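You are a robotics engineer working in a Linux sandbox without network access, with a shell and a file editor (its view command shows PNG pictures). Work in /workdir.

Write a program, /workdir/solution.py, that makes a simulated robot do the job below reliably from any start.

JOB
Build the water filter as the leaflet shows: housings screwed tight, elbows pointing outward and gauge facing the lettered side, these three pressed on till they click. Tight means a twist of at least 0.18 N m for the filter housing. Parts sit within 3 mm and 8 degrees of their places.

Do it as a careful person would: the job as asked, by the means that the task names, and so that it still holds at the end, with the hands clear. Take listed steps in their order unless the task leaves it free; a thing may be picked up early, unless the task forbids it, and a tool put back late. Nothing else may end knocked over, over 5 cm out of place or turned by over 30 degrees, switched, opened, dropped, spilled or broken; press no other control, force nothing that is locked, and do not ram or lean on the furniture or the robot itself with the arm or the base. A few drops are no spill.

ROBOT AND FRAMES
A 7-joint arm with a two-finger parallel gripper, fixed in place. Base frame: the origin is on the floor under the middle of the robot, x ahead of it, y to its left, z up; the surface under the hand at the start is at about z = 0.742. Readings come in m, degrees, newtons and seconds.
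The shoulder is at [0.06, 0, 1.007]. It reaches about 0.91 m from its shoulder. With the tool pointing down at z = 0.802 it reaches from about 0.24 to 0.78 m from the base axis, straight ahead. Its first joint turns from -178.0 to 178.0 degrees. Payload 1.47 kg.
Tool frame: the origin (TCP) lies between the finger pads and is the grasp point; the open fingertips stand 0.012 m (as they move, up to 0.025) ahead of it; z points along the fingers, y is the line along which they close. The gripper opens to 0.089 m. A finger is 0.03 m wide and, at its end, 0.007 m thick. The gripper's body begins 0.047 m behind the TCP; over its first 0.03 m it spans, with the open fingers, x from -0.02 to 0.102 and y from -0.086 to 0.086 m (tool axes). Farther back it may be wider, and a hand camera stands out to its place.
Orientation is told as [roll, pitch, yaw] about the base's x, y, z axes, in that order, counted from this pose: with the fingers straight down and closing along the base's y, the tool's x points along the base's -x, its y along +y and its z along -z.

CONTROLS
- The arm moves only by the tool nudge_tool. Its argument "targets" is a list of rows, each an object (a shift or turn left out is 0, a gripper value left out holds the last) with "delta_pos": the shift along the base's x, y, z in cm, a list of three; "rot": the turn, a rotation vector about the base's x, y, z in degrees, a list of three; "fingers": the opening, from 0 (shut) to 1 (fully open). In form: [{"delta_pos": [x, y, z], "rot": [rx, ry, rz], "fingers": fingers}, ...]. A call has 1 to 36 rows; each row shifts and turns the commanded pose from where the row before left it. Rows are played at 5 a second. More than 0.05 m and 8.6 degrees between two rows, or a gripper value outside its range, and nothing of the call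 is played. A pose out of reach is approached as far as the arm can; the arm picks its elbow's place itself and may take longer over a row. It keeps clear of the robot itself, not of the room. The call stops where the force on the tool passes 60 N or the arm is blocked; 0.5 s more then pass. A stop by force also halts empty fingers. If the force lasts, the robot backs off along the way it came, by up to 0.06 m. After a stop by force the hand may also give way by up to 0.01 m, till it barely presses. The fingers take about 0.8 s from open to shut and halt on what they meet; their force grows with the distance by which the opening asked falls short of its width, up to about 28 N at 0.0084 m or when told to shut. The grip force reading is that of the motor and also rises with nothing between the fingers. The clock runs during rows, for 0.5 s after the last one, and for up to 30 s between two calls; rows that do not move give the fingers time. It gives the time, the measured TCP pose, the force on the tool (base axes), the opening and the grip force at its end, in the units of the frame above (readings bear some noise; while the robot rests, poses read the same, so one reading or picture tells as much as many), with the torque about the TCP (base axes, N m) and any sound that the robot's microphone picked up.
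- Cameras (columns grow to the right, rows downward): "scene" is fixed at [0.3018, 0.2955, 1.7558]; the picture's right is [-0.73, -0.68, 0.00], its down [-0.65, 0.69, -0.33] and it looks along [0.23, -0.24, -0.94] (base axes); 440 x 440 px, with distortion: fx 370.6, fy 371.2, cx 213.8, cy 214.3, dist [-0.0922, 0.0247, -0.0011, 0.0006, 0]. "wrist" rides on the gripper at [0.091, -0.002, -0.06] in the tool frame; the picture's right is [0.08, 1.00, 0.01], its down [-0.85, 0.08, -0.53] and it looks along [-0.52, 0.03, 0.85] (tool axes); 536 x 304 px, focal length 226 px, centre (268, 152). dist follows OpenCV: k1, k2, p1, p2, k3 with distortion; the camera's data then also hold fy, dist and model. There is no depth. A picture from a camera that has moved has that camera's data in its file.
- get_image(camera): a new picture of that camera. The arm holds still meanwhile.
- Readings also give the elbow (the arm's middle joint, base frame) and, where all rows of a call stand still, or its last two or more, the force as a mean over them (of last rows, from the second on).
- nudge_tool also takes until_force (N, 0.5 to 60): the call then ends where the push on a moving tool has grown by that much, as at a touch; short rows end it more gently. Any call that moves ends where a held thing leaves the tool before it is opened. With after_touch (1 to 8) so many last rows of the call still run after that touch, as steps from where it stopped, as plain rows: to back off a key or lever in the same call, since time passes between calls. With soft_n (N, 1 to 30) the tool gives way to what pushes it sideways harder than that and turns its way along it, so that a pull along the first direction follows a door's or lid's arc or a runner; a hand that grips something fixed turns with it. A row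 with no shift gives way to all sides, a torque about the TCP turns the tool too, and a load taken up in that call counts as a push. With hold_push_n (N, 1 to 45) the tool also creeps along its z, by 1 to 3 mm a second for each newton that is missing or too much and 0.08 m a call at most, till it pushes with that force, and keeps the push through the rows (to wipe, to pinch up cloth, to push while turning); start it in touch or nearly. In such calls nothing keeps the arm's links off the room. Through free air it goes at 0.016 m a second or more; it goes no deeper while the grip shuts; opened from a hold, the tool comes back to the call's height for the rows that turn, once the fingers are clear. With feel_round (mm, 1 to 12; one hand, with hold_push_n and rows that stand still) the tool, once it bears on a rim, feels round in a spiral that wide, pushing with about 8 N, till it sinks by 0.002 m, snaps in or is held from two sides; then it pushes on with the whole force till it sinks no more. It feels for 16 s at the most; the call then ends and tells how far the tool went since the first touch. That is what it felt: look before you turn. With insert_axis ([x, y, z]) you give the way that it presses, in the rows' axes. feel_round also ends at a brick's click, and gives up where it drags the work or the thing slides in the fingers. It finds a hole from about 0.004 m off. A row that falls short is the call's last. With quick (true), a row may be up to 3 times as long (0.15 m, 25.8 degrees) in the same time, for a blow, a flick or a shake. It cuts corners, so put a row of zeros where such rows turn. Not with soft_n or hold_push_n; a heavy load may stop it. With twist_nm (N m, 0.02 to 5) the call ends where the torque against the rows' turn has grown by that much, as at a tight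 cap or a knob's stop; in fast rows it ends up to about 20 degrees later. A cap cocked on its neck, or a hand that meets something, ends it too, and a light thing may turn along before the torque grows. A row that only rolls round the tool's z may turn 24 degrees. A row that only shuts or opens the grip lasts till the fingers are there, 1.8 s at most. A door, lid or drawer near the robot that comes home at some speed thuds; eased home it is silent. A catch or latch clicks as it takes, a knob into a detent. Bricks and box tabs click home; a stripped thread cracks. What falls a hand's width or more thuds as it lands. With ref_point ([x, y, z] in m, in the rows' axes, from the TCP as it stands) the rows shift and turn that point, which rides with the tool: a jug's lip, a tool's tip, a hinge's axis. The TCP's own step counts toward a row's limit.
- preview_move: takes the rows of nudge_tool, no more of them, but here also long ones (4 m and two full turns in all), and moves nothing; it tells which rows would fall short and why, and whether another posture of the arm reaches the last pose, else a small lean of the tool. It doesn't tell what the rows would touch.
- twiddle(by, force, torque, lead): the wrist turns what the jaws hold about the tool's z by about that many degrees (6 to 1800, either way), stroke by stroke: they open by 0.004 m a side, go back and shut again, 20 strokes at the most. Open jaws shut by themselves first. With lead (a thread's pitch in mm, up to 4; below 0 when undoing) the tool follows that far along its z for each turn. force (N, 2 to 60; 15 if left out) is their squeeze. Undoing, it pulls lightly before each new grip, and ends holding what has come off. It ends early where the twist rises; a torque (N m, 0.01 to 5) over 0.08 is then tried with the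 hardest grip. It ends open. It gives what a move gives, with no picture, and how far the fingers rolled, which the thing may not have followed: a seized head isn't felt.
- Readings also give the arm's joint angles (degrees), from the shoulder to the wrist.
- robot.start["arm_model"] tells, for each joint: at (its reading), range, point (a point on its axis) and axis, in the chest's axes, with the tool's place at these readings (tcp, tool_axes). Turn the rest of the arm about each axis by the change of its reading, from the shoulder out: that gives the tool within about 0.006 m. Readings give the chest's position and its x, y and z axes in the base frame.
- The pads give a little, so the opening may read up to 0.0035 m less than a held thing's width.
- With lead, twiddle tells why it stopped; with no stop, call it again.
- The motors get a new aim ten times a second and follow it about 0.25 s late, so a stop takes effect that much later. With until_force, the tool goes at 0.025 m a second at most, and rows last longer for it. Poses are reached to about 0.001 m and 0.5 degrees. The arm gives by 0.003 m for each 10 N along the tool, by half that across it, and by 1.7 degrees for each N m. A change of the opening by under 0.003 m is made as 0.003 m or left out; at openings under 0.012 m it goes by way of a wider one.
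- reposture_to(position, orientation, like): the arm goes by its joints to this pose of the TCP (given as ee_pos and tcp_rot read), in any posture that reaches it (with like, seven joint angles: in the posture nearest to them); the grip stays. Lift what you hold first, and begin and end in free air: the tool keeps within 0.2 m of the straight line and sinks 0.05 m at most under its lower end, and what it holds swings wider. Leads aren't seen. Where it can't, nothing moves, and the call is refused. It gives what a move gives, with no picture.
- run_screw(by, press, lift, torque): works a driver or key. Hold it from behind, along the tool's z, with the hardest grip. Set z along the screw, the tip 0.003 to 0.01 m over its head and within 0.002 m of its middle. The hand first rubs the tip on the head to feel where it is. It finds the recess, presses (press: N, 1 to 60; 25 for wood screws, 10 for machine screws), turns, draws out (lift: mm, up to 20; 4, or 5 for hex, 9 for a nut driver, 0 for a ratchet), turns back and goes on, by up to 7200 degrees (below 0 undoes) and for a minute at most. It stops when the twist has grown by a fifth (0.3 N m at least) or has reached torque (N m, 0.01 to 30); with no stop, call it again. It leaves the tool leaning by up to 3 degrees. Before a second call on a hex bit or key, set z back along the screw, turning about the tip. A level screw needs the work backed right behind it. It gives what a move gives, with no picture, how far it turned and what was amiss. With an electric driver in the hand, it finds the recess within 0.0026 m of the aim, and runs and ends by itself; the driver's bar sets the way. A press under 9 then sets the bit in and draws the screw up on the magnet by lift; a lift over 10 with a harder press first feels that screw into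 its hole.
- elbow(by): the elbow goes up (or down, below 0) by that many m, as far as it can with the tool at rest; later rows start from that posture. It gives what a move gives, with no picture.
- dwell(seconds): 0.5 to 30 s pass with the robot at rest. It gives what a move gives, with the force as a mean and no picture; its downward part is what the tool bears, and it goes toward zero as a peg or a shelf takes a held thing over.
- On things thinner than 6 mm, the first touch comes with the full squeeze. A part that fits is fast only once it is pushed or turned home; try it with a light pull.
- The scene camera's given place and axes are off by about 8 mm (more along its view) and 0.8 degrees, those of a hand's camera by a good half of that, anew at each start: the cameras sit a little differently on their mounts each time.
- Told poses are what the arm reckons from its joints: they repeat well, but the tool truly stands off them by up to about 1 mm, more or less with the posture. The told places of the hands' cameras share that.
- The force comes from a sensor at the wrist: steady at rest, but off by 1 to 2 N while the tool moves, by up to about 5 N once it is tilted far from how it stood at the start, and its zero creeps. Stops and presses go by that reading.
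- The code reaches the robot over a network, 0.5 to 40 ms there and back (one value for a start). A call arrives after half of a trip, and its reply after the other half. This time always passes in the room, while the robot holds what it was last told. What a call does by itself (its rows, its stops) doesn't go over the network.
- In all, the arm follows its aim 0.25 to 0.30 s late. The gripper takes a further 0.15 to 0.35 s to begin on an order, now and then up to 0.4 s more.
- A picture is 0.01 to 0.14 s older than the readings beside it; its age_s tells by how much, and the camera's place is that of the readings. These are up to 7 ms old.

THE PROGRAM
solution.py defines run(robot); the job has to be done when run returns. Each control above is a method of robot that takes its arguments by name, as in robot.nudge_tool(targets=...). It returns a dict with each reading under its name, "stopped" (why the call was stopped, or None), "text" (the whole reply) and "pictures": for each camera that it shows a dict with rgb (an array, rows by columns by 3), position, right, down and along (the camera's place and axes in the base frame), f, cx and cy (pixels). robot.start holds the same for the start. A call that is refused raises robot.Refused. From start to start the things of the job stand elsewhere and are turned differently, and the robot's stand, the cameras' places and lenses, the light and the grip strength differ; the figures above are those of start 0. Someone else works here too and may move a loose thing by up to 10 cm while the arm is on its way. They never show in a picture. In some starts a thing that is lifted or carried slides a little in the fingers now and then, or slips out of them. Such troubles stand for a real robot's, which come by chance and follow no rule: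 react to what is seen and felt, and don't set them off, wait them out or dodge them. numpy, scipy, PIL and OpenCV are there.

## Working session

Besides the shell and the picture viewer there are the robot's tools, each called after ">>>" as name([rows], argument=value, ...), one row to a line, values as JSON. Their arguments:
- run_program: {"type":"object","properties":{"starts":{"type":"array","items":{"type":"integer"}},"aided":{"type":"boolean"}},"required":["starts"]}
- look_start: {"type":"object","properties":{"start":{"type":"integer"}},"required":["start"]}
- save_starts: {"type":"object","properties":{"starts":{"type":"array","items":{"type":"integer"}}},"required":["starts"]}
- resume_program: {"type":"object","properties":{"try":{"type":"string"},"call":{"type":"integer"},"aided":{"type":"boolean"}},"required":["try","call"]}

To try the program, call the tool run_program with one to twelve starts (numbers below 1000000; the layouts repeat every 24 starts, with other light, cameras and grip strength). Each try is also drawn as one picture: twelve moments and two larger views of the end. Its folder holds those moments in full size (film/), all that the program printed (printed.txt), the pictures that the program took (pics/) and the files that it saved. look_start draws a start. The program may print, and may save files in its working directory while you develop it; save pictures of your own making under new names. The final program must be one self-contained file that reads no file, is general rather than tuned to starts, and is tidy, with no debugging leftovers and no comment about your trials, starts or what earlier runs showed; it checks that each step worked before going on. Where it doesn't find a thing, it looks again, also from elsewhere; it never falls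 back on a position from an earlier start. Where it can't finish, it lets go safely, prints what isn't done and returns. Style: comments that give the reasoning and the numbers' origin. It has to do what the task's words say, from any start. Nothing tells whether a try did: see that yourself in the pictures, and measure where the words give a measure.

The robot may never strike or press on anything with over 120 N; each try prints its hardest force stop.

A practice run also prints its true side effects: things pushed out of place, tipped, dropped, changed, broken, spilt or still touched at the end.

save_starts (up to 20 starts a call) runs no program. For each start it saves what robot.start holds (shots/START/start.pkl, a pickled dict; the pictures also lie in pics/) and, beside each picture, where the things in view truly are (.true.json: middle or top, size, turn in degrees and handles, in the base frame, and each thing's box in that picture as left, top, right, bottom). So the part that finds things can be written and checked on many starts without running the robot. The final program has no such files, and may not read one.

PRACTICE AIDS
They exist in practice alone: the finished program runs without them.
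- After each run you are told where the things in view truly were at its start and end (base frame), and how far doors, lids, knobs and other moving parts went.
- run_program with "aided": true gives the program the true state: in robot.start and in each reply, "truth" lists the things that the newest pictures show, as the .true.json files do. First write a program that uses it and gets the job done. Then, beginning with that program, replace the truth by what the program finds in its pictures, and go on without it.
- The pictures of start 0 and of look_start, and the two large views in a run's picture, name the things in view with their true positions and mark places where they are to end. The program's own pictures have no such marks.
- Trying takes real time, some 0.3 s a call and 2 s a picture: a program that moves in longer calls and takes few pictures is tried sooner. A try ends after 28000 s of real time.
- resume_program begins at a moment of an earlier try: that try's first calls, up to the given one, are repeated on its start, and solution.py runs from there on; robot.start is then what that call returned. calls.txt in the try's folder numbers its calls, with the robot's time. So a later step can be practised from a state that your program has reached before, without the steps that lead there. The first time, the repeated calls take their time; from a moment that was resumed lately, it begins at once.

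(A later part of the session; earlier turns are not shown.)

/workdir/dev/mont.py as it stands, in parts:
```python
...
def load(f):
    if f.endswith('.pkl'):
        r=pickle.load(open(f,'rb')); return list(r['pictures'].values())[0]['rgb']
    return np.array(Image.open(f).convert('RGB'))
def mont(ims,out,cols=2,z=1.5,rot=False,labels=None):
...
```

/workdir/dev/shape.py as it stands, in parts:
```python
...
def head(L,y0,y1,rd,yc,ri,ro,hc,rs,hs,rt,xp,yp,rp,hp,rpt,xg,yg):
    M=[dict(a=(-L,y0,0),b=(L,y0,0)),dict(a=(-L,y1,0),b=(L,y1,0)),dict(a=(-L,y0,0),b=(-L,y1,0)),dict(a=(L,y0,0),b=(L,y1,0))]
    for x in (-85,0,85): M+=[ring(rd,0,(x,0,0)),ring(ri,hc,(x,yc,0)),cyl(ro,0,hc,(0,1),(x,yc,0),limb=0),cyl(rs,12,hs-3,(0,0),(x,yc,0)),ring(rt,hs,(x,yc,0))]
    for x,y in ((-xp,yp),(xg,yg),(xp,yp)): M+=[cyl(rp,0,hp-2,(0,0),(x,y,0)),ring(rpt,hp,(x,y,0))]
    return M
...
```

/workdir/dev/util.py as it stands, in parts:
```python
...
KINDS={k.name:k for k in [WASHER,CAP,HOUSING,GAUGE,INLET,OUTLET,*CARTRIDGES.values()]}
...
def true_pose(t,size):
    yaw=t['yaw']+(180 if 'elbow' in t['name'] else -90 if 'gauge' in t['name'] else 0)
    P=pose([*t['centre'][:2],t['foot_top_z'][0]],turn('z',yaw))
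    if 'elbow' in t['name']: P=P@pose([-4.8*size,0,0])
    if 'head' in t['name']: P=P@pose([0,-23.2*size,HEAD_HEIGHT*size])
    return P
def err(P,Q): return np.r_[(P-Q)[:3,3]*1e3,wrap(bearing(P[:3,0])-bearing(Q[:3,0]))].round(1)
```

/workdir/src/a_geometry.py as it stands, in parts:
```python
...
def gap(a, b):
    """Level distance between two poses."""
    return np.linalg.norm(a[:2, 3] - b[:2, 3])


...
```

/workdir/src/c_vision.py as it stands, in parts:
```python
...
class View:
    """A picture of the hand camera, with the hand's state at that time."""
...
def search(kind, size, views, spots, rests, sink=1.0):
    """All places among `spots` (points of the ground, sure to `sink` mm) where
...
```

```bash
cd /workdir && cat src/a_geometry.py src/b_shapes.py
```

```text
import itertools
from collections import namedtuple

import cv2
import numpy as np
from scipy import ndimage
from scipy.optimize import least_squares
from scipy.spatial.transform import Rotation

MM = 0.001
UP = np.array([0.0, 0.0, 1.0])


class Trouble(Exception):
    """A step did not work out; the message says which."""


# ---------------------------------------------------------------- geometry

def pose(position=(0, 0, 0), axes=None):
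    out = np.eye(4)
    out[:3, 3] = position
    if axes is not None:
        out[:3, :3] = axes
    return out


def turn(axis, degrees):
    return Rotation.from_euler(axis, degrees, degrees=True).as_matrix()


def spin(vector):
    return Rotation.from_rotvec(vector, degrees=True).as_matrix()


def turn_between(a, b):
    """The rotation vector (degrees, base axes) that takes pose a to pose b."""
    return Rotation.from_matrix(b[:3, :3] @ a[:3, :3].T).as_rotvec(degrees=True)


def apply(frame, points):
    return np.asarray(points, float) @ frame[:3, :3].T + frame[:3, 3]


def shifted(frame, shift):
    return pose(shift) @ frame


def unit(v):
    return v / np.maximum(np.linalg.norm(v, axis=-1, keepdims=True), 1e-12)


def wrap(degrees):
    return (degrees + 180.0) % 360.0 - 180.0


def bearing(v):
    return np.degrees(np.arctan2(v[1], v[0]))


def lean(frame):
    """Degrees between a frame's z and the vertical."""
    return np.degrees(np.arccos(np.clip(frame[2, 2], -1, 1)))


def gap(a, b):
    """Level distance between two poses."""
    return np.linalg.norm(a[:2, 3] - b[:2, 3])


def hand_axes(heading, tilt=0.0):
    """Tool axes with the fingers down and the camera on the side `heading`.
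    A positive tilt raises the camera's side."""
    return turn('z', heading) @ turn('y', -tilt) @ np.diag([1.0, -1.0, -1.0])


def heading_of(tool):
    """The camera's side, taken from the closing line, which stays level."""
    return wrap(bearing(tool[:3, 1]) + 90.0)


# ------------------------------------------------------------------ shapes
# Every part is a few cylinders. The sizes are millimetres, measured on a kit
# whose sockets are 85 mm apart. A kit is larger or smaller as a whole, so the
# socket spacing that the camera finds scales all of them. A part's origin is
# the middle of its foot, z is up, and x is where a spout or a dial points.

Solid = namedtuple('Solid', 'colour radius low high bore frame')

# Where two colours meet, the earlier one in this list describes the edge.
# 'hidden' only covers other things; 'pale' is white in shade, which may look
# brighter or darker than its ground; 'dark' is any mark on the white head.
COLOURS = ['hidden', 'red', 'green', 'blue', 'orange', 'brass', 'cream',
           'black', 'dark', 'white', 'pale', 'none']


def solid(colour, radius, low, high, at=(0, 0, 0), level=False, bore=0.0):
    """A cylinder or tube, upright or (level) along x."""
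    return Solid(COLOURS.index(colour), radius, low, high, bore,
                 pose(at, turn('y', 90 if level else 0)))


def inside_circle(start, way, radius):
    """The stretch of each ray that lies within `radius` of the z axis."""
    a = (way[:, :2] ** 2).sum(1) + 1e-12
    b = way[:, :2] @ start[:2]
    square = b * b - a * (start[:2] @ start[:2] - radius ** 2)
    root = np.where(square > 0, np.sqrt(abs(square)), -np.inf)
    return (-b - root) / a, (-b + root) / a


class Shape:
    """Solids and straight edges, and the outline that they show to an eye."""

    def __init__(self, solids, lines=()):
        self.solids, self.lines = list(solids), lines

    def colour_at(self, eye, points):
        """The first colour met on the ray from the eye through each point."""
        nearest = np.full(len(points), np.inf)
        colour = np.full(len(points), COLOURS.index('none'))
        for s in self.solids:
            start = (eye - s.frame[:3, 3]) @ s.frame[:3, :3]
            way = (points - eye) @ s.frame[:3, :3] + 1e-9
            ends = (np.array([[s.low], [s.high]]) - start[2]) / way[:, 2]
            enter, leave = inside_circle(start, way, s.radius)
            enter = np.maximum(enter, ends.min(0))
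            leave = np.minimum(leave, ends.max(0))
            if s.bore:
                first, last = inside_circle(start, way, s.bore)
                enter = np.where((first < enter) & (enter < last), last, enter)
            hit = (enter < leave) & (enter < nearest)
            nearest[hit], colour[hit] = enter[hit], s.colour
        return colour

    def edges(self, eye):
        """Points about 2.5 mm apart on all rims and flanks, with tangents."""
        for s in self.solids:
            if COLOURS[s.colour] == 'hidden':
                continue
            axes = s.frame[:3, :3]
            flat = s.high - s.low < 0.5
            for r, z in itertools.product({s.radius, s.bore or s.radius},
                                          {s.high, s.high if flat else s.low}):
                a = np.linspace(0, 2 * np.pi, max(32, int(2.5 * r)), endpoint=False)
                yield (apply(s.frame, np.c_[r * np.cos(a), r * np.sin(a), z + 0 * a]),
                       np.c_[-np.sin(a), np.cos(a), 0 * a] @ axes.T)
            e = (eye - s.frame[:3, 3]) @ axes
            half = np.arccos(min(1.0, s.radius / np.hypot(e[0], e[1])))
            z = np.arange(s.low + 1, s.high - 0.5, 2.5)
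            for a in np.arctan2(e[1], e[0]) + np.array([-half, half]):
                foot = s.radius * np.array([np.cos(a), np.sin(a), 0])
                yield (apply(s.frame, foot + np.outer(z, UP)),
                       np.tile(axes[:, 2], (len(z), 1)))

    def outline(self, eye):
        """Where the colour changes as seen from the eye: points, directions
        out of the describing colour, and that colour."""
        points, tangents = map(np.vstack, zip(*self.edges(eye)))
        out = unit(np.cross(tangents, points - eye))
        a, b = self.colour_at(eye, np.vstack([points - 0.1 * out,
                                              points + 0.1 * out])).reshape(2, -1)
        out[b < a] *= -1
        colour = np.minimum(a, b)
        keep = (a != b) & (colour != COLOURS.index('hidden'))
        parts = [(points[keep], out[keep], colour[keep])]
        for start, end in self.lines:
            line = np.linspace(start, end, int(np.linalg.norm(end - start) / 6))[1:-1]
            line = line[self.colour_at(eye, line) == COLOURS.index('none')]
            parts.append((line, unit(np.cross(end - start, line - eye)),
                          np.full(len(line), COLOURS.index('pale'))))
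        return [np.concatenate(column) for column in zip(*parts)]

    def hull(self):
        """Points that span the shape."""
        return np.vstack([points for points, _ in self.edges(np.full(3, 500.0))])


# The head: origin at the middle dot on its top face; seen from the lettered
# side, x runs to the right and y away, toward the sockets.
PITCH = 85.0
DOTS = np.array([[-PITCH, 0, 0], [0, 0, 0], [PITCH, 0, 0]])
SOCKETS = DOTS + [0, 41.5, 0]
INLET_PIN, GAUGE_PIN, OUTLET_PIN = PINS = np.array(
    [[-123.5, -15.7, 0], [42.5, -17.7, 0], [123.5, -15.7, 0]])
CORNERS = np.array([[-141.5, -35.2, 0], [141.5, -35.2, 0],
                    [141.5, 81.6, 0], [-141.5, 81.6, 0]])
HEAD_HEIGHT, COLLAR_TOP, SPIGOT_TOP, PIN_TOP = 30.7, 11.7, 26.0, 13.0
TRAY_FLOOR, TRAY_RIM = 4 * MM, 14 * MM      # over the table, for any kit


def head_shape(mounted=()):
    """The head, covered where the mounted (shape, seat) pairs are."""
    solids = [solid('dark', 8.3, 0, 0.01, dot) for dot in DOTS]
    solids += [solid('hidden', 5.5, 0, PIN_TOP, pin) for pin in PINS]
    for at in SOCKETS:
        solids.append(solid('hidden', 7, 0, SPIGOT_TOP, at))
        if all(np.linalg.norm(seat[:2, 3] - at[:2]) > 1 for _, seat in mounted):
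            # An empty collar's mouth is a shaded disc in a bright rim.
            solids.append(solid('dark', 20.1, COLLAR_TOP, COLLAR_TOP + 0.01, at))
    for shape, seat in mounted:
        solids += [s._replace(colour=COLOURS.index('hidden'), radius=s.radius + 1,
                              frame=seat @ s.frame) for s in shape.solids]
    return Shape(solids, list(zip(CORNERS, np.roll(CORNERS, -1, 0))))


# keys:   (colour, point) pairs by which a part is first noticed
# rests:  the ways in which it can lie, other than upright
# width, middle: the grip's width and the point between the pads
# tips:   the fingertips' height over the foot in an upright grip
# side:   None if round, else the bearing of the camera's side in the grip
Kind = namedtuple('Kind', 'name shape keys rests width middle tips side')
ON_SIDE, UPSIDE_DOWN = turn('x', 90), turn('x', 180)


def cartridge(name, colour):
    shape = Shape([solid('pale', 18.2, 0, 7.3), solid(colour, 17.7, 7.3, 76.8),
                   solid('pale', 18.2, 76.8, 83.6), solid('pale', 7.3, 83.6, 92.5)])
    return Kind(name, shape, [(colour, (0, 0, 30))], [ON_SIDE], 36.0, (0, 0, 62), 55, None)


def elbow(name, body, lid, side):
    # Held from spout to back: gripped across the spout, the hand would
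    # stand where the end housing is.
    shape = Shape([solid(body, 10.4, 0, 32.5), solid(lid, 9.7, 32.5, 33.3),
                   solid(body, 7.7, 5, 19.9, (0, 0, 23.2), level=True)])
    return Kind(name, shape, [(lid, (0, 0, 28))], [ON_SIDE, ON_SIDE.T, UPSIDE_DOWN],
                30.2, (4.8, 0, 22), 12, side)


WASHER = Kind('seat washer', Shape([solid('red', 16.6, 0.3, 8.7, bore=6.3)]),
              [('red', (11, 0, 4.5))], [ON_SIDE], 33.2, (0, 0, 4.5), 2.2, None)
CAP = Kind('end cap', Shape([solid('green', 13.8, 0, 12.6), solid('green', 12.8, 12.6, 13.7)]),
           [('green', (0, 0, 7))], [ON_SIDE, UPSIDE_DOWN], 27.5, (0, 0, 7), 3, None)
HOUSING = Kind('filter housing',
               Shape([solid('blue', 29.3, 0, 15, bore=24.1), solid('blue', 28.1, 110.5, 114.4),
                      solid('blue', 23, 114.4, 117), solid('blue', 18.6, 117, 133)]),
               [('blue', (0, 0, 120))], [ON_SIDE, UPSIDE_DOWN], 37.3, (0, 0, 126), 121, None)
GAUGE = Kind('pressure gauge',
             Shape([solid('brass', 11.4, 0, 17),
                    solid('black', 19.6, -9.4, 9.2, (0, 0, 38.7), level=True),
                    solid('white', 18, 9.2, 9.3, (0, 0, 38.7), level=True)]),
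             [('black', (-4, 0, 52)), ('brass', (0, 0, 7))], [turn('y', 90), turn('y', -90)],
             39.3, (0, 0, 38.7), 26, 0)
CARTRIDGES = {'cream': cartridge('sediment cartridge', 'cream'),
              'black': cartridge('carbon cartridge', 'black'),
              'orange': cartridge('softener cartridge', 'orange')}
INLET = elbow('inlet elbow', 'blue', 'blue', 90)
OUTLET = elbow('outlet elbow', 'pale', 'white', -90)
```

```bash
cd /workdir && cat src/c_vision.py dev/util.py dev/mont.py dev/t1.py
```

```text
# ------------------------------------------------------------------ vision

# Hue range (degrees) and saturation range of each paint, after white balance.
PAINTS = {'red': (-28, 16, 0.35, 2), 'green': (90, 160, 0.25, 2),
          'blue': (192, 245, 0.33, 2), 'orange': (8, 42, 0.48, 2),
          'brass': (25, 60, 0.45, 2), 'cream': (20, 75, 0.17, 0.5)}
# The step in log brightness that counts as a full edge for unpainted things.
STEPS = {'black': -0.5, 'dark': -0.12, 'white': 0.2, 'pale': 0.15}


def tip_reach(opening):
    """How far the fingertips stand ahead of the TCP. They swing on 55 mm
    links, from the given 12 mm when open to 25 mm when shut."""
    return np.sqrt(0.055 ** 2 - (opening / 2 - 0.009) ** 2) - 0.030


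def ramp(value, middle, width):
    return np.clip(0.5 + (value - middle) / width, 0, 1)


def sample(image, pixels, way=cv2.INTER_LINEAR):
    """An image's values at an array of pixels of two or three dimensions."""
    pixels = np.clip(pixels, -9, 9999).astype(np.float32)
    if pixels.ndim == 2:
        return ndimage.map_coordinates(image, pixels.T[::-1], order=1, mode='nearest')
    return cv2.remap(image, pixels, None, way, borderMode=cv2.BORDER_REPLICATE)


class View:
    """A picture of the hand camera, with the hand's state at that time."""

    def __init__(self, picture, tool, opening, mount):
        self.told = pose(picture['position'], np.stack(
            [picture[k] for k in ('right', 'down', 'along')], 1))
        self.camera = self.told @ mount
        self.focal = picture['f']
        self.centre = np.array([picture['cx'], picture['cy']]) - 0.5
        self.tool, self.opening = tool, opening
        self.rgb = picture['rgb'].astype(np.float32)
        # Table, trays and head are grey or white and fill most of any view.
        some = self.rgb[::4, ::4].reshape(-1, 3)
        some = some[(some.min(1) > 0.6 * some.max(1)) & (some.min(1) > 40)
                    & (some.max(1) < 245)]
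        if len(some):
            self.rgb /= np.median(some / some.mean(1, keepdims=True), 0)
        self.soft = cv2.GaussianBlur(self.rgb, (0, 0), 0.6)
        self.hue = cv2.cvtColor(self.soft, cv2.COLOR_RGB2HSV)[..., 0]
        self.least, self.most = self.soft.min(2), self.soft.max(2)
        # The 10 keeps the grain in dark places from passing for colour.
        self.saturation = (self.most - self.least) / (self.most + 10)
        self.tints = {}

    @property
    def eye(self):
        return self.camera[:3, 3]

    def project(self, points):
        p = (points - self.eye) @ self.camera[:3, :3]
        return self.centre + self.focal * p[..., :2] / np.maximum(p[..., 2:], 1e-4)

    def sees(self, points):
        """Which points are in the picture and not behind a finger."""
        pixels = self.project(points)
        free = ((pixels > 2) & (pixels < np.array(self.hue.shape[::-1]) - 3)).all(-1)
        start = (self.eye - self.tool[:3, 3]) @ self.tool[:3, :3]
        way = (points - self.eye) @ self.tool[:3, :3] + 1e-9
        y, z = self.opening / 2, tip_reach(self.opening)
        finger = [[-0.016, y - 0.0004, z - 0.05], [0.016, y + 0.014, z + 0.001]]
        links = [[-0.02, y, -0.07], [0.02, y + 0.045, z - 0.04]]
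        for box, side in itertools.product((finger, links), (1, -1)):
            ends = (np.multiply(box, [1, side, 1]) - start)[:, None] / way
            free &= ends.min(0).max(1) > np.minimum(ends.max(0).min(1), 1)
        return free

    def tint(self, colour):
        """An image that rises by about 1 on entering the given colour."""
        if colour not in self.tints:
            if colour in PAINTS:
                first, last, weak, strong = PAINTS[colour]
                off = abs(wrap(self.hue - (first + last) / 2))
                image = (ramp(off, (last - first) / 2, -10)
                         * ramp(self.saturation, weak, 0.6 * weak)
                         * ramp(self.saturation, strong, -0.1))
            else:
                light = self.most if colour == 'black' else self.least
                image = np.log(light + 10) / STEPS[colour]
            self.tints[colour] = image.astype(np.float32)
        return self.tints[colour]

    def patches(self, colour, distance):
        """A mask of where a part of this colour may be."""
        tint = self.tint(colour)
        if colour in PAINTS:
            return tint > 0.5
        # Black and white only count against what lies some 25 mm around.
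        size = int(0.05 * self.focal / distance)
        ground = cv2.morphologyEx(tint, cv2.MORPH_OPEN, np.ones((size, size)))
        return ndimage.binary_opening((tint - ground > 1.2) & (self.saturation < 0.3),
                                      iterations=max(1, size // 16))

    def contrast(self, colours, inner, outer):
        """0 to 1: how well each pair of pixels straddles an edge of its colour."""
        out = np.zeros(inner.shape[:-1])
        for index in np.unique(colours):
            rows, colour = colours == index, COLOURS[index]
            step = sample(self.tint(colour), inner[rows]) - sample(self.tint(colour), outer[rows])
            if colour in PAINTS:
                step = step * 1.5
            out[rows] = np.clip(abs(step) if colour == 'pale' else step, 0, 1)
            if colour in ('black', 'white', 'pale'):
                out[rows] *= ramp(sample(self.saturation, inner[rows]), 0.35, -0.2)
        return out

    def outline(self, shape, frame):
        """The visible outline of a shape at `frame` (which includes its scale):
        own points, pixels, outward image normals and colours."""
        points, out, colours = shape.outline(apply(np.linalg.inv(frame), self.eye))
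        keep = self.sees(apply(frame, points))
        points, out = points[keep], out[keep]
        pixels = self.project(apply(frame, points))
        along = np.cross(out, points - apply(np.linalg.inv(frame), self.eye))
        along = unit(self.project(apply(frame, points + 0.1 * unit(along))) - pixels)
        normals = self.project(apply(frame, points + 0.1 * out)) - pixels
        normals -= along * (normals * along).sum(1, keepdims=True)
        return points, pixels, unit(normals), colours[keep]

    def find_edges(self, shape, frame, reach):
        """Pair the outline with the picture's edges up to `reach` pixels off:
        own points, edge pixels, normals and weights."""
        points, pixels, normals, colours = self.outline(shape, frame)
        if not len(points):
            return points, pixels, normals, np.zeros(0)
        steps = np.arange(-reach - 2, reach + 2.01, 0.2)
        across = normals[:, None]
        line = pixels[:, None] + steps[:, None] * across
        slope = np.linalg.norm(ndimage.gaussian_filter1d(
            sample(self.rgb, line, cv2.INTER_CUBIC), 3, axis=1, order=1), axis=2) / 0.2
        peak = ((slope >= np.roll(slope, 1, 1)) & (slope > np.roll(slope, -1, 1))
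                & (abs(steps) <= reach))
        weight = (peak * slope / (slope + 10)
                  * self.contrast(colours, line - 1.5 * across, line + 1.5 * across))
        best = np.arange(len(points)), (weight * np.exp(-0.5 * (steps / reach) ** 2)).argmax(1)
        return points, line[best], normals, weight[best]


def scaled(frame, size):
    """A frame that also takes a shape's millimetres to metres."""
    return frame @ np.diag([size, size, size, 1.0])


def agreement(shape, frame, size, views, shifts=np.zeros((1, 3)), margin=0.0):
    """The share of the outline that the pictures bear out, for each shift.
    `margin` (m) widens the test for a coarse search."""
    total, count = np.zeros(len(shifts)), 0
    for view in views:
        points, _, normals, colours = view.outline(shape, scaled(frame, size))
        if not len(points):
            continue
        pixels = view.project(apply(scaled(frame, size), points)[:, None] + shifts)
        width = max(1.5, margin * view.focal / np.linalg.norm(frame[:3, 3] - view.eye))
        across = width * normals[:, None]
        # Shaded white proves little, as any edge will do for it.
        weight = np.where(colours == COLOURS.index('pale'), 0.4, 1.0)
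        total += weight @ view.contrast(colours, pixels - across, pixels + across)
        count += weight.sum()
    return total / max(count, 15)


def fit(shape, frame, size, views, slack, about=None, reach=5.0):
    """Move a shape onto its edges in the pictures; gives pose and agreement.
    slack is how far it is expected to be off: three shifts (mm) and three
    turns (degrees) in the frame `about`, by default base axes at its origin."""
    about = pose(frame[:3, 3]) if about is None else about
    local = np.linalg.inv(about) @ frame

    def moved(x):
        x = x * slack
        return about @ pose(x[:3] * MM, spin(x[3:])) @ local

    def misses(x, pairs):
        at = scaled(moved(x), size)
        return np.concatenate([((view.project(apply(at, points)) - edges) * normals).sum(1)
                               for view, (points, edges, normals, _) in zip(views, pairs)])

    x = np.zeros(6)
    for span in np.geomspace(reach, 1.5, 6):
        pairs = [view.find_edges(shape, scaled(moved(x), size), span) for view in views]
        strength = np.concatenate([pair[3] for pair in pairs])
        miss = misses(x, pairs)
        slopes = np.stack([misses(x + 0.01 * e, pairs) - miss for e in np.eye(6)], 1) / 0.01
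        step = np.zeros(6)
        for tolerance in span * np.array([1, 0.5, 0.3, 0.3]):
            weighted = slopes.T * strength / (1 + ((miss + slopes @ step) / tolerance) ** 2)
            step = -np.linalg.solve(weighted @ slopes + np.eye(6), weighted @ miss + x)
        x += step
    return moved(x), agreement(shape, moved(x), size, views)[0]


def resting(kind, axes, size):
    """The pose of a part that lies turned by `axes` on the plane z = 0."""
    return pose(-UP * size * (kind.shape.hull() @ axes[2]).min(), axes)


def search(kind, size, views, spots, rests, sink=1.0):
    """All places among `spots` (points of the ground, sure to `sink` mm) where
    a part rests, as (agreement, pose), the best first."""
    guesses = []
    for axes, (colour, key) in itertools.product(rests, kind.keys):
        rest = resting(kind, axes, size)
        key = apply(scaled(rest, size), key)
        points = spots + key[2] * UP
        votes, seen = np.zeros(len(points)), np.zeros(len(points))
        for view in views:
            mask = view.patches(colour, 1.2 * (view.eye[2] - points[0, 2]))
            visible = view.sees(points)
            votes += visible * sample(mask.astype(np.float32), view.project(points))
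            seen += visible
        points = points[votes > np.maximum(0.5, 0.55 * seen)]
        # Within a 3 cm cell a part shows the same outline, only shifted.
        cells = np.floor(points[:, :2] / 0.03) @ [1, 1000]
        turns = [0] if kind.side is None and abs(axes[2, 2]) > 0.9 else range(0, 360, 15)
        for cell in np.unique(cells):
            group = points[cells == cell]
            middle = group.mean(0)
            near = sorted((v for v in views if v.sees(middle[None])[0]),
                          key=lambda v: np.linalg.norm(v.eye - middle))[:3]
            for yaw in turns:
                frame = pose(middle, turn('z', yaw)) @ shifted(rest, -key)
                scores = agreement(kind.shape, frame, size, near, group - middle, 2.5 * MM)
                guesses.append((scores.max(), shifted(frame, group[scores.argmax()] - middle),
                                near))
    found, tried = [], []
    for score, frame, near in sorted(guesses, key=lambda g: -g[0]):
        if score > 0.3 and len(tried) < 20 and sum(gap(frame, t) < 0.02 for t in tried) < 4:
            tried.append(frame)
            rock = 0 if lean(frame) < 10 else 5     # a lying part is not quite level
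            found.append(fit(kind.shape, frame, size, near, (5, 5, sink, rock, rock, 15))[::-1])
    best = []
    for score, frame in sorted(found, key=lambda f: -f[0]):
        if all(gap(frame, other) > 0.022 for _, other in best):
            best.append((score, frame))
    return best


def dot_places(view, height):
    """Round marks of a dot's size on a white ground, in the plane at `height`."""
    step = 1.25 * MM
    line = np.arange(-0.35, 0.35, step)
    grid = np.stack(np.broadcast_arrays(view.eye[0] + line[:, None],
                                        view.eye[1] + line, height), -1)
    plan = sample(view.tint('dark'), view.project(grid))
    steps = []
    for a in np.arange(12) * np.pi / 6:
        ring = [np.roll(plan, np.round(r * MM / step * np.array([np.cos(a), np.sin(a)]))
                        .astype(int), (0, 1)) for r in (6, 7.5, 11.5)]
        steps.append(np.clip(np.maximum(ring[0], ring[1]) - ring[2], -3, 3))
    # Darker than the ground in every direction, and evenly so.
    roundness = cv2.GaussianBlur(np.min(steps, 0) + np.mean(steps, 0), (0, 0), 1)
    peaks = (roundness == ndimage.maximum_filter(roundness, 13)) & (roundness > 1)
    return grid[peaks][np.argsort(-roundness[peaks])[:16]]


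def find_head(view, shape, height):
    """The head in one picture, from any two dots: (agreement, pose, size)."""
    guesses = []
    for a, b in itertools.permutations(dot_places(view, height), 2):
        for first, second in itertools.combinations(DOTS, 2):
            size = np.linalg.norm(b - a) / (second - first)[0]
            if 0.82 * MM < size < 1.2 * MM:
                frame = pose(a, turn('z', bearing(b - a))) @ pose(-size * first)
                guesses.append((agreement(shape, frame, size, [view], margin=2 * MM)[0],
                                frame, size))
    found = [(0.0, None, None)]
    for _, frame, size in sorted(guesses, key=lambda g: -g[0])[:4]:
        frame, score = fit(shape, frame, size, [view], (5, 5, 5, 0.7, 0.7, 3), reach=4)
        found.append((score, frame, size))
    return max(found, key=lambda f: f[0])


def calibrate(sightings):
    """The camera's true seat on the hand, and the head's pose and size, from
    (view, pose, size) sightings of the head from several sides."""
    pairs = [view.find_edges(head_shape(), scaled(frame, size), 1.5)
             for view, frame, size in sightings]
    _, first, first_size = sightings[-1]

    def unpack(x):
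        return (pose(x[:3] * MM, spin(x[3:6])),
                pose(first[:3, 3] + x[6:9] * MM, turn('z', bearing(first[:3, 0]) + x[9])),
                first_size * (1 + x[10] / 100))

    def misses(x):
        mount, head, size = unpack(x)
        # The seat is off by some 5 mm and 0.5 degrees, each told pose by 0.3 mm
        # (weighted up, since the errors along an edge are not independent).
        out = [x[:3] / 5, x[3:6] / 0.5, np.repeat(x[11:], 16)]
        for (view, _, _), (points, edges, normals, weight), error in zip(
                sightings, pairs, x[11:].reshape(-1, 3)):
            view.camera = view.told @ mount
            pixels = view.project(apply(scaled(head, size), points) + error * MM)
            out.append(((pixels - edges) * normals).sum(1) * np.sqrt(weight))
        return np.concatenate(out)

    x = least_squares(misses, np.zeros(11 + 3 * len(sightings))).x
    return unpack(least_squares(misses, x, loss='soft_l1', f_scale=0.5).x)


import sys,pickle,glob,time,os
sys.path.insert(0,'/workdir/dev')
os.environ['OMP_NUM_THREADS']='1'; os.environ['OPENBLAS_NUM_THREADS']='1'
from mont import mont
for f in sorted(glob.glob('/workdir/src/*.py')): exec(compile(open(f).read(),f,'exec'))
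np.set_printoptions(precision=2,suppress=True,linewidth=170)
KINDS={k.name:k for k in [WASHER,CAP,HOUSING,GAUGE,INLET,OUTLET,*CARTRIDGES.values()]}
def crop(view,items,W=240,H=240,pad=14):
    uv=np.vstack([view.outline(s,f)[1] for s,f in items]) if items else np.zeros((0,2))
    box=uv if len(uv) and pad is not None else np.array([[0,0],[536,304.]]); pad=pad or 0
    c=(box.min(0)+box.max(0))/2; k=min(W/(np.ptp(box[:,0])+pad),H/(np.ptp(box[:,1])+pad))
    A=np.array([[-k,0,W/2+k*c[0]],[0,-k,H/2+k*c[1]]]); im=cv2.warpAffine(np.clip(view.rgb,0,255).astype(np.uint8),A,(W,H),flags=cv2.INTER_CUBIC)
    for q in uv@A[:,:2].T+A[:,2]: cv2.circle(im,tuple(np.round(q).astype(int).tolist()),1,(255,0,255),-1)
    return im
def true_pose(t,size):
    yaw=t['yaw']+(180 if 'elbow' in t['name'] else -90 if 'gauge' in t['name'] else 0)
    P=pose([*t['centre'][:2],t['foot_top_z'][0]],turn('z',yaw))
    if 'elbow' in t['name']: P=P@pose([-4.8*size,0,0])
    if 'head' in t['name']: P=P@pose([0,-23.2*size,HEAD_HEIGHT*size])
    return P
def err(P,Q): return np.r_[(P-Q)[:3,3]*1e3,wrap(bearing(P[:3,0])-bearing(Q[:3,0]))].round(1)
import sys,glob,pickle,numpy as np,cv2
from PIL import Image
def load(f):
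    if f.endswith('.pkl'):
        r=pickle.load(open(f,'rb')); return list(r['pictures'].values())[0]['rgb']
    return np.array(Image.open(f).convert('RGB'))
def mont(ims,out,cols=2,z=1.5,rot=False,labels=None):
    ims=[cv2.resize(i[::-1,::-1] if rot else i,None,fx=z,fy=z,interpolation=cv2.INTER_CUBIC if z>1 else cv2.INTER_AREA) for i in ims]
    h=max(i.shape[0] for i in ims); w=max(i.shape[1] for i in ims)
    rows=(len(ims)+cols-1)//cols
    M=np.zeros((rows*h,cols*w,3),np.uint8)
    for k,i in enumerate(ims):
        i=np.ascontiguousarray(i)
        if labels: cv2.putText(i,str(labels[k]),(3,14),0,0.45,(255,255,0),1)
        M[k//cols*h:k//cols*h+i.shape[0],k%cols*w:k%cols*w+i.shape[1]]=i
    Image.fromarray(M).save(out)
if __name__=='__main__':
    out,cols,z,rot=sys.argv[1:5]
    mont([load(f) for f in sys.argv[5:]],out,int(cols),float(z),int(rot),[f.split('/')[-1] for f in sys.argv[5:]])
from util import *
for n in sys.argv[1:]:
    D=pickle.load(open(f'runs/009_start{n}/rec.pkl','rb')); t0=time.time()
    V=[View(r['pic'],r['tool'],r['w'],np.eye(4)) for r in D['rec']]
    F=[find_head(v,head_shape(),.773) for v in V[:13]]
    print(n,'head scores',np.array([f[0] for f in F]),round(time.time()-t0,1))
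    mount,head,size=calibrate([(v,f[1],f[2]) for v,f in zip(V,F) if f[0]>.6])
    th=[t for t in D['truth'] if 'head' in t['name']][0]
    print('  mount',mount[:3,3]*1e3,turn_between(np.eye(4),mount),'size',round(size*294,4),th['size'][0],'err',err(head,true_pose(th,size)),round(time.time()-t0,1))
    pickle.dump((mount,head,size),open(f'runs/009_start{n}/cal.pkl','wb'))
    for v in V: v.camera=v.told@mount
    print('  per view',np.abs([err(fit(head_shape(),head,size,[v],(5,5,1,.1,.1,3))[0],head) for v,f in zip(V,F) if f[0]>.6]).max(0))
```

```bash
cd /workdir && cat dev/collect.py; ls runs/009_start1 runs/009_start1/* | head -60; ls shots | head -30
```

```text
import pickle
def run(robot):
    st={'r':robot.start}; rec=[]
    def tool(): r=st['r']; return pose(r['ee_pos'],turn('xyz',r['tcp_rot'])@np.diag([-1.,1,-1]))
    def wa(T): return wrap(bearing(T[:3,3]-[.06,0,0])-heading_of(T))
    def go(p,h,tilt=0,f=None):
        A=tool(); B=pose(p,hand_axes(h,tilt)); q7=st['r']['joint angles'][6]
        w0=q7+wrap(wa(A)-q7); w1=wa(B)
        if abs(w0+wrap(w1-w0))<190: w1=w0+wrap(w1-w0)
        dh=wrap(bearing(B[:3,3]-[.06,0,0])-bearing(A[:3,3]-[.06,0,0]))-(w1-w0)
        rest=Rotation.from_matrix(A[:3,:3].T@turn('z',-dh)@B[:3,:3]).as_rotvec(degrees=True)
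        n=int(max(np.linalg.norm(B[:3,3]-A[:3,3])/.04,(abs(dh)+np.linalg.norm(rest))/8))+1
        P=[pose(A[:3,3]+(B[:3,3]-A[:3,3])*t,turn('z',dh*t)@A[:3,:3]@spin(rest*t)) for t in np.linspace(0,1,n+1)]
        rows=[dict(delta_pos=(100*(b-a)[:3,3]).tolist(),rot=turn_between(a,b).tolist()) for a,b in zip(P,P[1:])]+[{},{}]
        if f is not None: rows[0]['fingers']=f
        for i in range(0,len(rows),36): st['r']=r=robot.nudge_tool(targets=rows[i:i+36])
        print(np.round((tool()-B)[:3,3]*1e3,1),np.round(turn_between(tool(),B),1),r['joint angles'],r['elbow'],r['stopped'])
    def pic(n):
        r=robot.get_image(camera='wrist'); rec.append(dict(name=n,pic=r['pictures']['wrist'],tool=tool(),w=st['r']['gripper_width'],truth=r['truth']))
    T=robot.start['truth']
    go([.45,0,1.08],heading_of(tool()),0,0)
    for y in (-.25,-.1,.05,.2,.35): go([.47,y,1.04],0,25); pic('survey')
    h=[t for t in T if t['name']=='filter head'][0]; c=np.array(h['centre']); b=h['yaw']+90
    cam=np.linalg.inv(tool())@pose(rec[-1]['pic']['position'],np.stack([rec[-1]['pic'][k] for k in ('right','down','along')],1))
    for dh,tilt,d in ((0,25,.2),(0,-10,.24),(-75,10,.25),(-150,20,.2),(-150,-5,.24),(75,10,.25),(150,20,.2),(150,-5,.24)):
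        aim=apply(cam,[0,-.12*d,d]); R=hand_axes(b+dh,tilt)
        p=c-R@aim
        go([*c[:2],.95],b+dh,0)
        go(p,b+dh,tilt); pic('calib')
    go([.45,0,1.0],170)
    done=set()
    for t in T:
        if t['name'] in done or t['name'] in('filter head','parts tray') or 'leaf' in t['name']: continue
        done.add(t['name']); c=t['centre']; hd=150 if c[1]<0 else 170
        go([*tool()[:2,3],.97],heading_of(tool())); go([c[0],c[1],.97],hd,0,.6)
        go([c[0],c[1],max(t['foot_top_z'][1]+.05,.85 if c[1]<0 else 0)],hd); pic(t['name'])
    pickle.dump(dict(rec=rec,truth=T),open('rec.pkl','wb'))
runs/009_start1/cal.pkl
runs/009_start1/calls.txt
runs/009_start1/film.png
runs/009_start1/printed.txt
runs/009_start1/rec.pkl
runs/009_start1/solution.py

runs/009_start1:
cal.pkl
calls.txt
film
film.png
pics
printed.txt
rec.pkl
solution.py

runs/009_start1/film:
00_0s.png
01_14s.png
02_20s.png
03_32s.png
04_42s.png
05_53s.png
06_60s.png
07_71s.png
08_77s.png
09_90s.png
10_96s.png
11_102s.png

runs/009_start1/pics:
000_scene.json
000_scene.png
000_wrist.json
000_wrist.png
004_wrist.json
004_wrist.png
006_wrist.json
006_wrist.png
008_wrist.json
008_wrist.png
011_wrist.json
011_wrist.png
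013_wrist.json
013_wrist.png
017_wrist.json
017_wrist.png
020_wrist.json
020_wrist.png
024_wrist.json
024_wrist.png
028_wrist.json
028_wrist.png
031_wrist.json
031_wrist.png
035_wrist.json
035_wrist.png
039_wrist.json
039_wrist.png
0
1
10
11
2
3
4
5
6
7
8
9
```

View /workdir/start0/pics/000_scene.png

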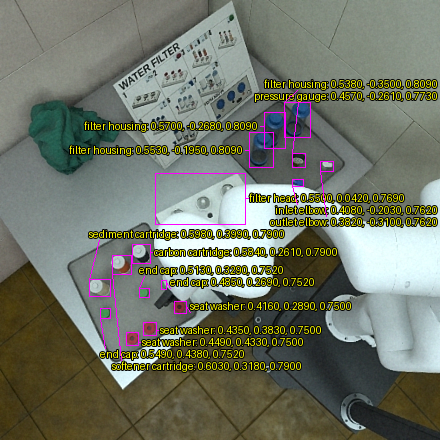

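```bash
cd /workdir && cat > dev/t0.py <<'E'
from util import *
n=sys.argv[1]
D=pickle.load(open(f'runs/009_start{n}/rec.pkl','rb'))
mont([r['pic']['rgb'] for r in D['rec'][:5]]+[D['rec'][5]['pic']['rgb']],'tmp/m.png',2,1.3,True)
for t in D['truth']: print(t['name'],t['centre'],t.get('yaw'),t['size'],t.get('foot_top_z'))
print(D['truth'][0])
E
python dev/t0.py 3; cat dev/phys.py
```

```text
filter head [0.55, 0.051, 0.776] -90.0 [0.286, 0.123, 0.056] [0.748, 0.804]
seat washer [0.46, 0.449, 0.756] -173.0 [0.033, 0.031, 0.009] [0.751, 0.76]
end cap [0.519, 0.477, 0.758] -37.0 [0.027, 0.027, 0.014] [0.751, 0.765]
sediment cartridge [0.602, 0.442, 0.797] 145.0 [0.036, 0.036, 0.091] [0.751, 0.842]
seat washer [0.428, 0.37, 0.756] -93.0 [0.033, 0.031, 0.009] [0.751, 0.76]
end cap [0.522, 0.392, 0.758] 5.0 [0.027, 0.027, 0.014] [0.751, 0.765]
carbon cartridge [0.62, 0.377, 0.797] -177.0 [0.036, 0.036, 0.091] [0.751, 0.842]
seat washer [0.42, 0.293, 0.756] 100.0 [0.033, 0.031, 0.009] [0.751, 0.76]
end cap [0.502, 0.283, 0.758] -171.0 [0.027, 0.027, 0.014] [0.751, 0.765]
softener cartridge [0.609, 0.275, 0.797] 44.0 [0.036, 0.036, 0.091] [0.751, 0.842]
inlet elbow [0.389, -0.198, 0.768] 45.0 [0.029, 0.02, 0.033] [0.751, 0.784]
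outlet elbow [0.404, -0.322, 0.768] -32.0 [0.029, 0.02, 0.033] [0.751, 0.784]
filter housing [0.545, -0.156, 0.817] -147.0 [0.057, 0.057, 0.13] [0.751, 0.882]
pressure gauge [0.446, -0.234, 0.78] 12.0 [0.039, 0.023, 0.057] [0.751, 0.808]
filter housing [0.536, -0.262, 0.817] -79.0 [0.057, 0.057, 0.13] [0.751, 0.882]
filter housing [0.537, -0.37, 0.817] -63.0 [0.057, 0.057, 0.13] [0.751, 0.882]
{'name': 'filter head', 'centre': [0.55, 0.051, 0.776], 'size': [0.286, 0.123, 0.056], 'yaw': -90.0, 'tilt': 0, 'foot_top_z': [0.748, 0.804]}
def tip(w): return .012+np.sqrt(.055**2-(w/2-.009)**2)-.042
def show(r,n=''):
    ex=[l for l in r['text'].split('\n') if not l.startswith(('t:','ee_pos','tcp_rot','contact_force:','ft_torque:','gripper_w','grip_force','joint','elbow','chest'))]
    print(n,r['t'],r['ee_pos'],r['tcp_rot'],'F',r['contact_force'],'T',r['ft_torque'],'w',r['gripper_width'],r['grip_force'],'q7',r['joint angles'][6],[e[:260] for e in ex if not e.startswith("mean")] or ""); return r
S=0.0802/85; TZ=.7455
O=np.array([0.52826,0.04893,0.7708]); HY=-108.1; HR=Rot.from_euler('z',HY,degrees=True)
def H(x,y,z): return O+HR.apply([x,y,z])*S
Z=np.array([0,0,1.])
def pick(a,xy,ztip,w,yaw,high=.93,sq=0):
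    a.go([*a.p[:2],max(high,a.p[2])]); a.go([*xy,high],[0,0,yaw],fingers=(w+.016)/.089)
    a.go([*xy,TZ+ztip+tip(w)],step=.03)
    show(a.go(a.p,fingers=sq),'grip')
    show(a.go([*xy,high],still=2),'lift')
def tr(r,names):
    for t in r['truth']:
        if any(n in t['name'] for n in names): print('   ',t['name'],t['centre'],t['foot_top_z'],t['yaw'],t['tilt'])
def arm(robot):
    if 'ee_pos' not in robot.start: robot.start=robot.dwell(seconds=.5)
    return Arm(robot)
```

View /workdir/tmp/m.png

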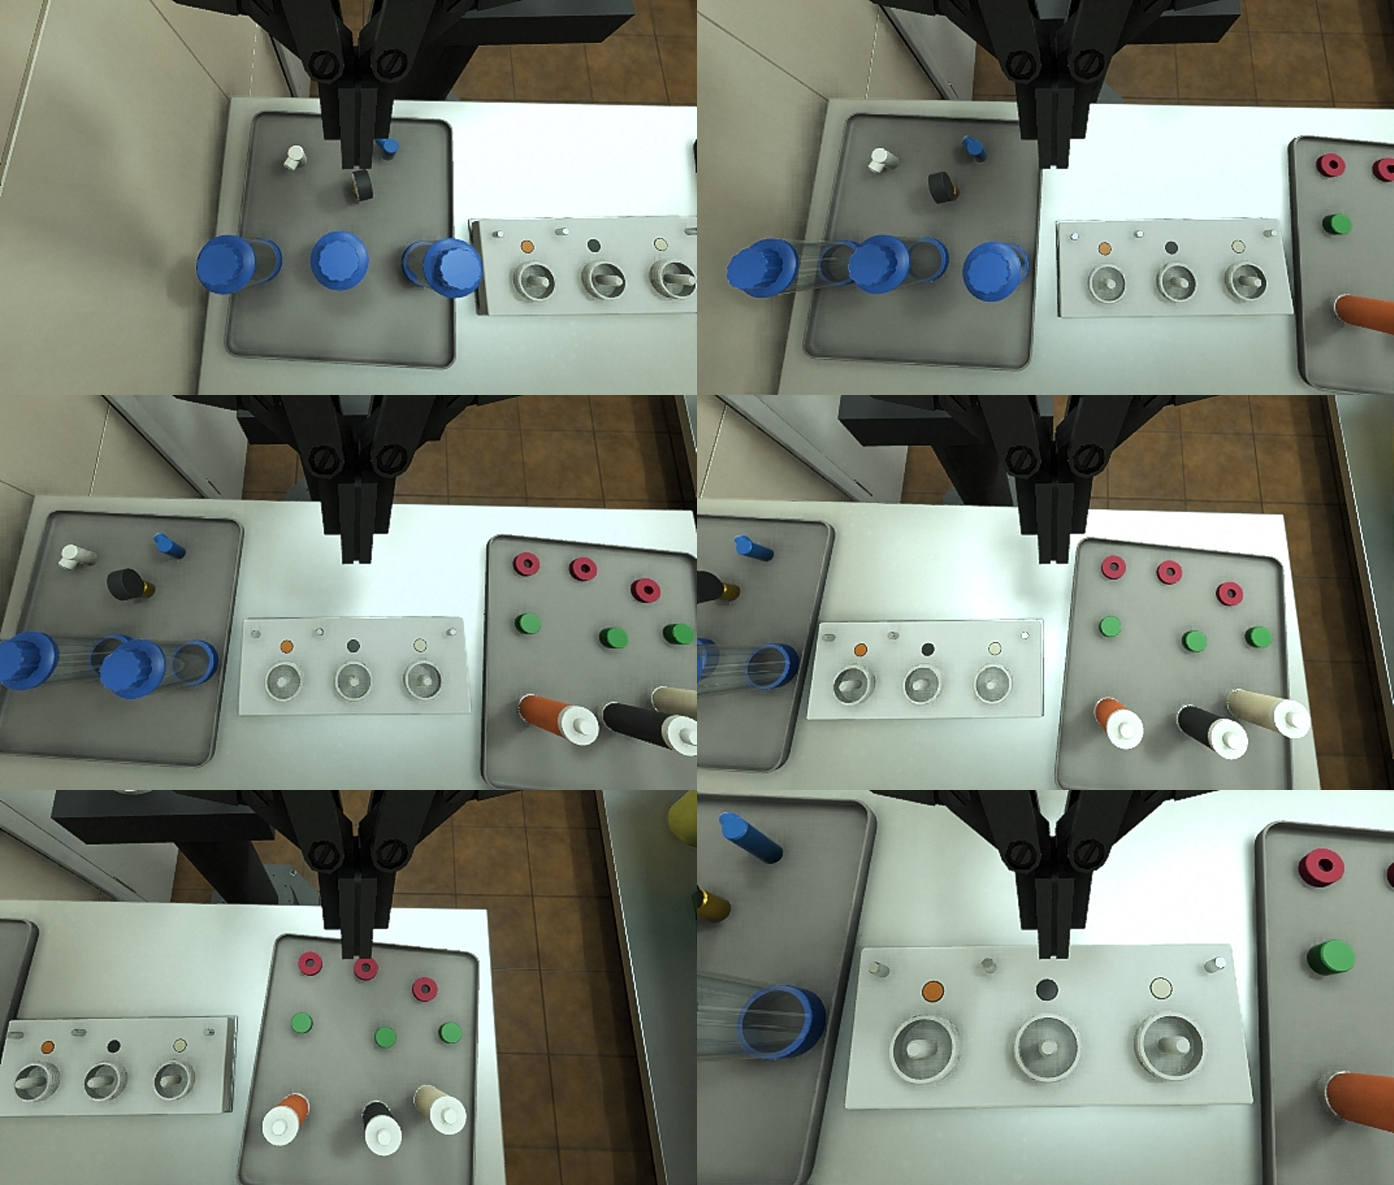

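```bash
cd /workdir && cat > dev/t2.py <<'E'
from util import *
for n in sys.argv[1:]:
    D=pickle.load(open(f'runs/009_start{n}/rec.pkl','rb')); mount,head,size=pickle.load(open(f'runs/009_start{n}/cal.pkl','rb'))
    V=[View(r['pic'],r['tool'],r['w'],mount) for r in D['rec']]
    floor=head[2,3]-HEAD_HEIGHT*size+TRAY_FLOOR
    X,Y=np.meshgrid(np.arange(.25,.82,.003),np.arange(-.6,.6,.003)); spots=np.c_[X.ravel(),Y.ravel(),np.full(X.size,floor)]
    print('start',n)
    for name,k in KINDS.items():
        t0=time.time(); R=search(k,size,V[:5],spots,[np.eye(3)])
        T=[true_pose(t,size) for t in D['truth'] if t['name']==name]
        s=''
        for sc,P in R[:len(T)+1]:
            Q=min(T,key=lambda q:gap(P,q)); e=err(P,Q)
            s+=f' {sc:.2f}'+(str(e[:4 if k.side is not None else 3]) if gap(P,Q)<.02 else '(false)')
        print(f'  {name[:12]:12} {time.time()-t0:.1f}s',s)
E
python dev/t2.py 1 3 4 > tmp/a.txt & python dev/t2.py 6 7 9 > tmp/b.txt; wait; cat tmp/a.txt tmp/b.txt
```

```text
start 1
  seat washer  0.3s  0.95[-0.7  0.9 -1.5] 0.85[-0.7  2.  -1.3] 0.82[-0.4  1.  -1. ]
  end cap      0.4s  0.99[-0.3  2.1 -1.6] 0.99[-0.9  1.3 -1.1] 0.98[-1.   2.7 -1.3]
  filter housi 0.6s  0.88[ 0.9  1.5 -2.3] 0.82[ 0.7  2.  -1.4] 0.78[ 1.   2.3 -1.2]
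  pressure gau 2.0s  0.61[ 1.1  1.8 -2.1  0.9]
  inlet elbow  3.4s  0.91[ 1.4  0.9 -1.3  5.6] 0.41(false)
  outlet elbow 14.3s  0.91[  3.   11.   -0.9 179.5] 0.72(false)
  sediment car 0.8s  0.43[-0.4  2.7 -1. ]
  carbon cartr 0.4s  0.40(false) 0.37(false)
  softener car 0.3s  0.70[-0.5  1.9 -0.4]
start 3
  seat washer  0.3s  0.99[ 0.4 -0.8  1.4] 0.92[ 0.4 -0.8  1.3] 0.91[ 1.  -1.   1.5]
  end cap      0.3s  1.00[ 0.4 -0.2  1.5] 1.00[ 0.8 -0.8  1.7] 1.00[-0.7 -0.9  2. ]
  filter housi 0.4s  0.81[-0.5 -0.6  1.8] 0.74[-0.6  0.   0.8] 0.70[-0.7 -0.6  1.4]
  pressure gau 5.3s  0.47[  -0.1   -0.6    1.1 -178.2] 0.35(false)
  inlet elbow  2.3s  0.92[-0.3 -0.4  1.9  0.9]
  outlet elbow 13.6s  0.90[ -8.5   5.2   2.4 175.5] 0.60(false)
  sediment car 0.8s  0.61[0.4 0.3 2.2]
  carbon cartr 0.6s  0.89[ 0.1 -0.6  2.5] 0.43(false)
  softener car 0.3s  0.75[ 0.  -1.2  2.8]
start 4
  seat washer  0.3s  0.83[ 0.2 -0.4 -0.7] 0.81[ 0.3 -0.4 -0.9] 0.80[ 0.  -0.8 -0.9]
  end cap      0.4s  0.84[-0.8  0.1 -0. ] 0.81[-1.2 -0.9 -0.4] 0.64[-0.   0.3 -0.4]
  filter housi 0.5s  0.76[-0.1 -0.5 -0.8] 0.68[ 0.  -0.7 -2. ] 0.61[-0.4 -0.2 -1.1]
  pressure gau 9.2s  0.52[ 0.4  0.9 -0.5 -1.8]
  inlet elbow  3.1s  0.77[ 0.3  0.4 -0.6  1.3] 0.55(false)
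  outlet elbow 14.6s  0.93[-10.2   0.   -0.6 175.9] 0.77(false)
  sediment car 0.8s  0.51[-0.3 -0.2  1. ] 0.32(false)
  carbon cartr 0.3s  0.76[-0.2  0.1  2. ]
  softener car 0.5s 
start 6
  seat washer  0.3s  0.93[ 0.3 -1.1  0.1] 0.91[ 0.2 -1.7  0.7] 0.87[ 0.6 -1.5  0.3]
  end cap      0.3s  0.81[-0.4 -1.3  0.3] 0.70[-0.2 -0.5 -0. ] 0.66[ 0.1 -1.8  0.4]
  filter housi 0.6s  0.84[-1.5  0.4  0.3] 0.70[-0.7  0.4 -0.7] 0.54[-0.8 -0.1  0.4]
  pressure gau 7.2s  0.58[-1.2  0.6  0.3  0.4] 0.26(false)
  inlet elbow  3.9s  0.82[-0.3  0.8  1.   0.8] 0.36(false)
  outlet elbow 17.0s  0.90[ -6.3   9.2   1.3 175.7] 0.72(false)
  sediment car 0.5s  0.29(false)
  carbon cartr 0.7s  0.69[-0.  -0.6  0.9] 0.44(false)
  softener car 0.4s  0.67[ 0.3 -1.2  1.3]
start 7
  seat washer  0.3s  0.96[ 0.4 -0.1 -0.6] 0.91[ 0.2  0.6 -0.5] 0.90[ 0.4 -0.3 -0.4]
  end cap      0.3s  0.96[-0.2  1.5 -1. ] 0.93[-0.4  0.8 -0.4] 0.92[ 0.3  0.4 -0.2]
  filter housi 0.6s  0.79[ 0.2 -0.4 -0.9] 0.64[-0.3 -1.1 -1.7] 0.51[-0.6 -0.8 -0.6]
  pressure gau 3.2s  0.82[-0.4 -0.6 -0.7 -3.4] 0.31(false)
  inlet elbow  3.6s  0.80[-0.7 -0.  -0.8  1. ] 0.67(false)
  outlet elbow 17.1s  0.91[-11.   -0.2  -0.6 177.4] 0.78(false)
  sediment car 0.3s 
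  carbon cartr 0.6s  0.83[0.1 0.  0.8] 0.45(false)
  softener car 0.3s  0.71[0.2 0.  1.4]
start 9
  seat washer  0.4s  0.98[0.1 0.2 0.6] 0.88[-0.2  0.6  0.5] 0.86[0.4 0.6 0.3]
  end cap      0.3s  1.00[0.1 1.6 0.3] 1.00[0.1 0.5 0.4] 0.99[0.2 0.4 1. ]
  filter housi 0.5s  0.87[ 1.1 -0.3  0.9] 0.83[1.  0.3 0.9] 0.78[ 1.5 -0.5  0.6]
  pressure gau 2.4s  0.62[0.1 0.3 0.4 1.8]
  inlet elbow  3.5s  0.83[ 1.1 -0.1  0.8 -1.1] 0.37(false)
  outlet elbow 15.1s  0.90[ -8.3   4.7   1.2 179. ] 0.74(false)
  sediment car 0.9s  0.71[0.5 1.1 1.7] 0.31(false)
  carbon cartr 0.5s  0.84[0.3 1.  2.5] 0.35(false)
  softener car 0.2s 
```

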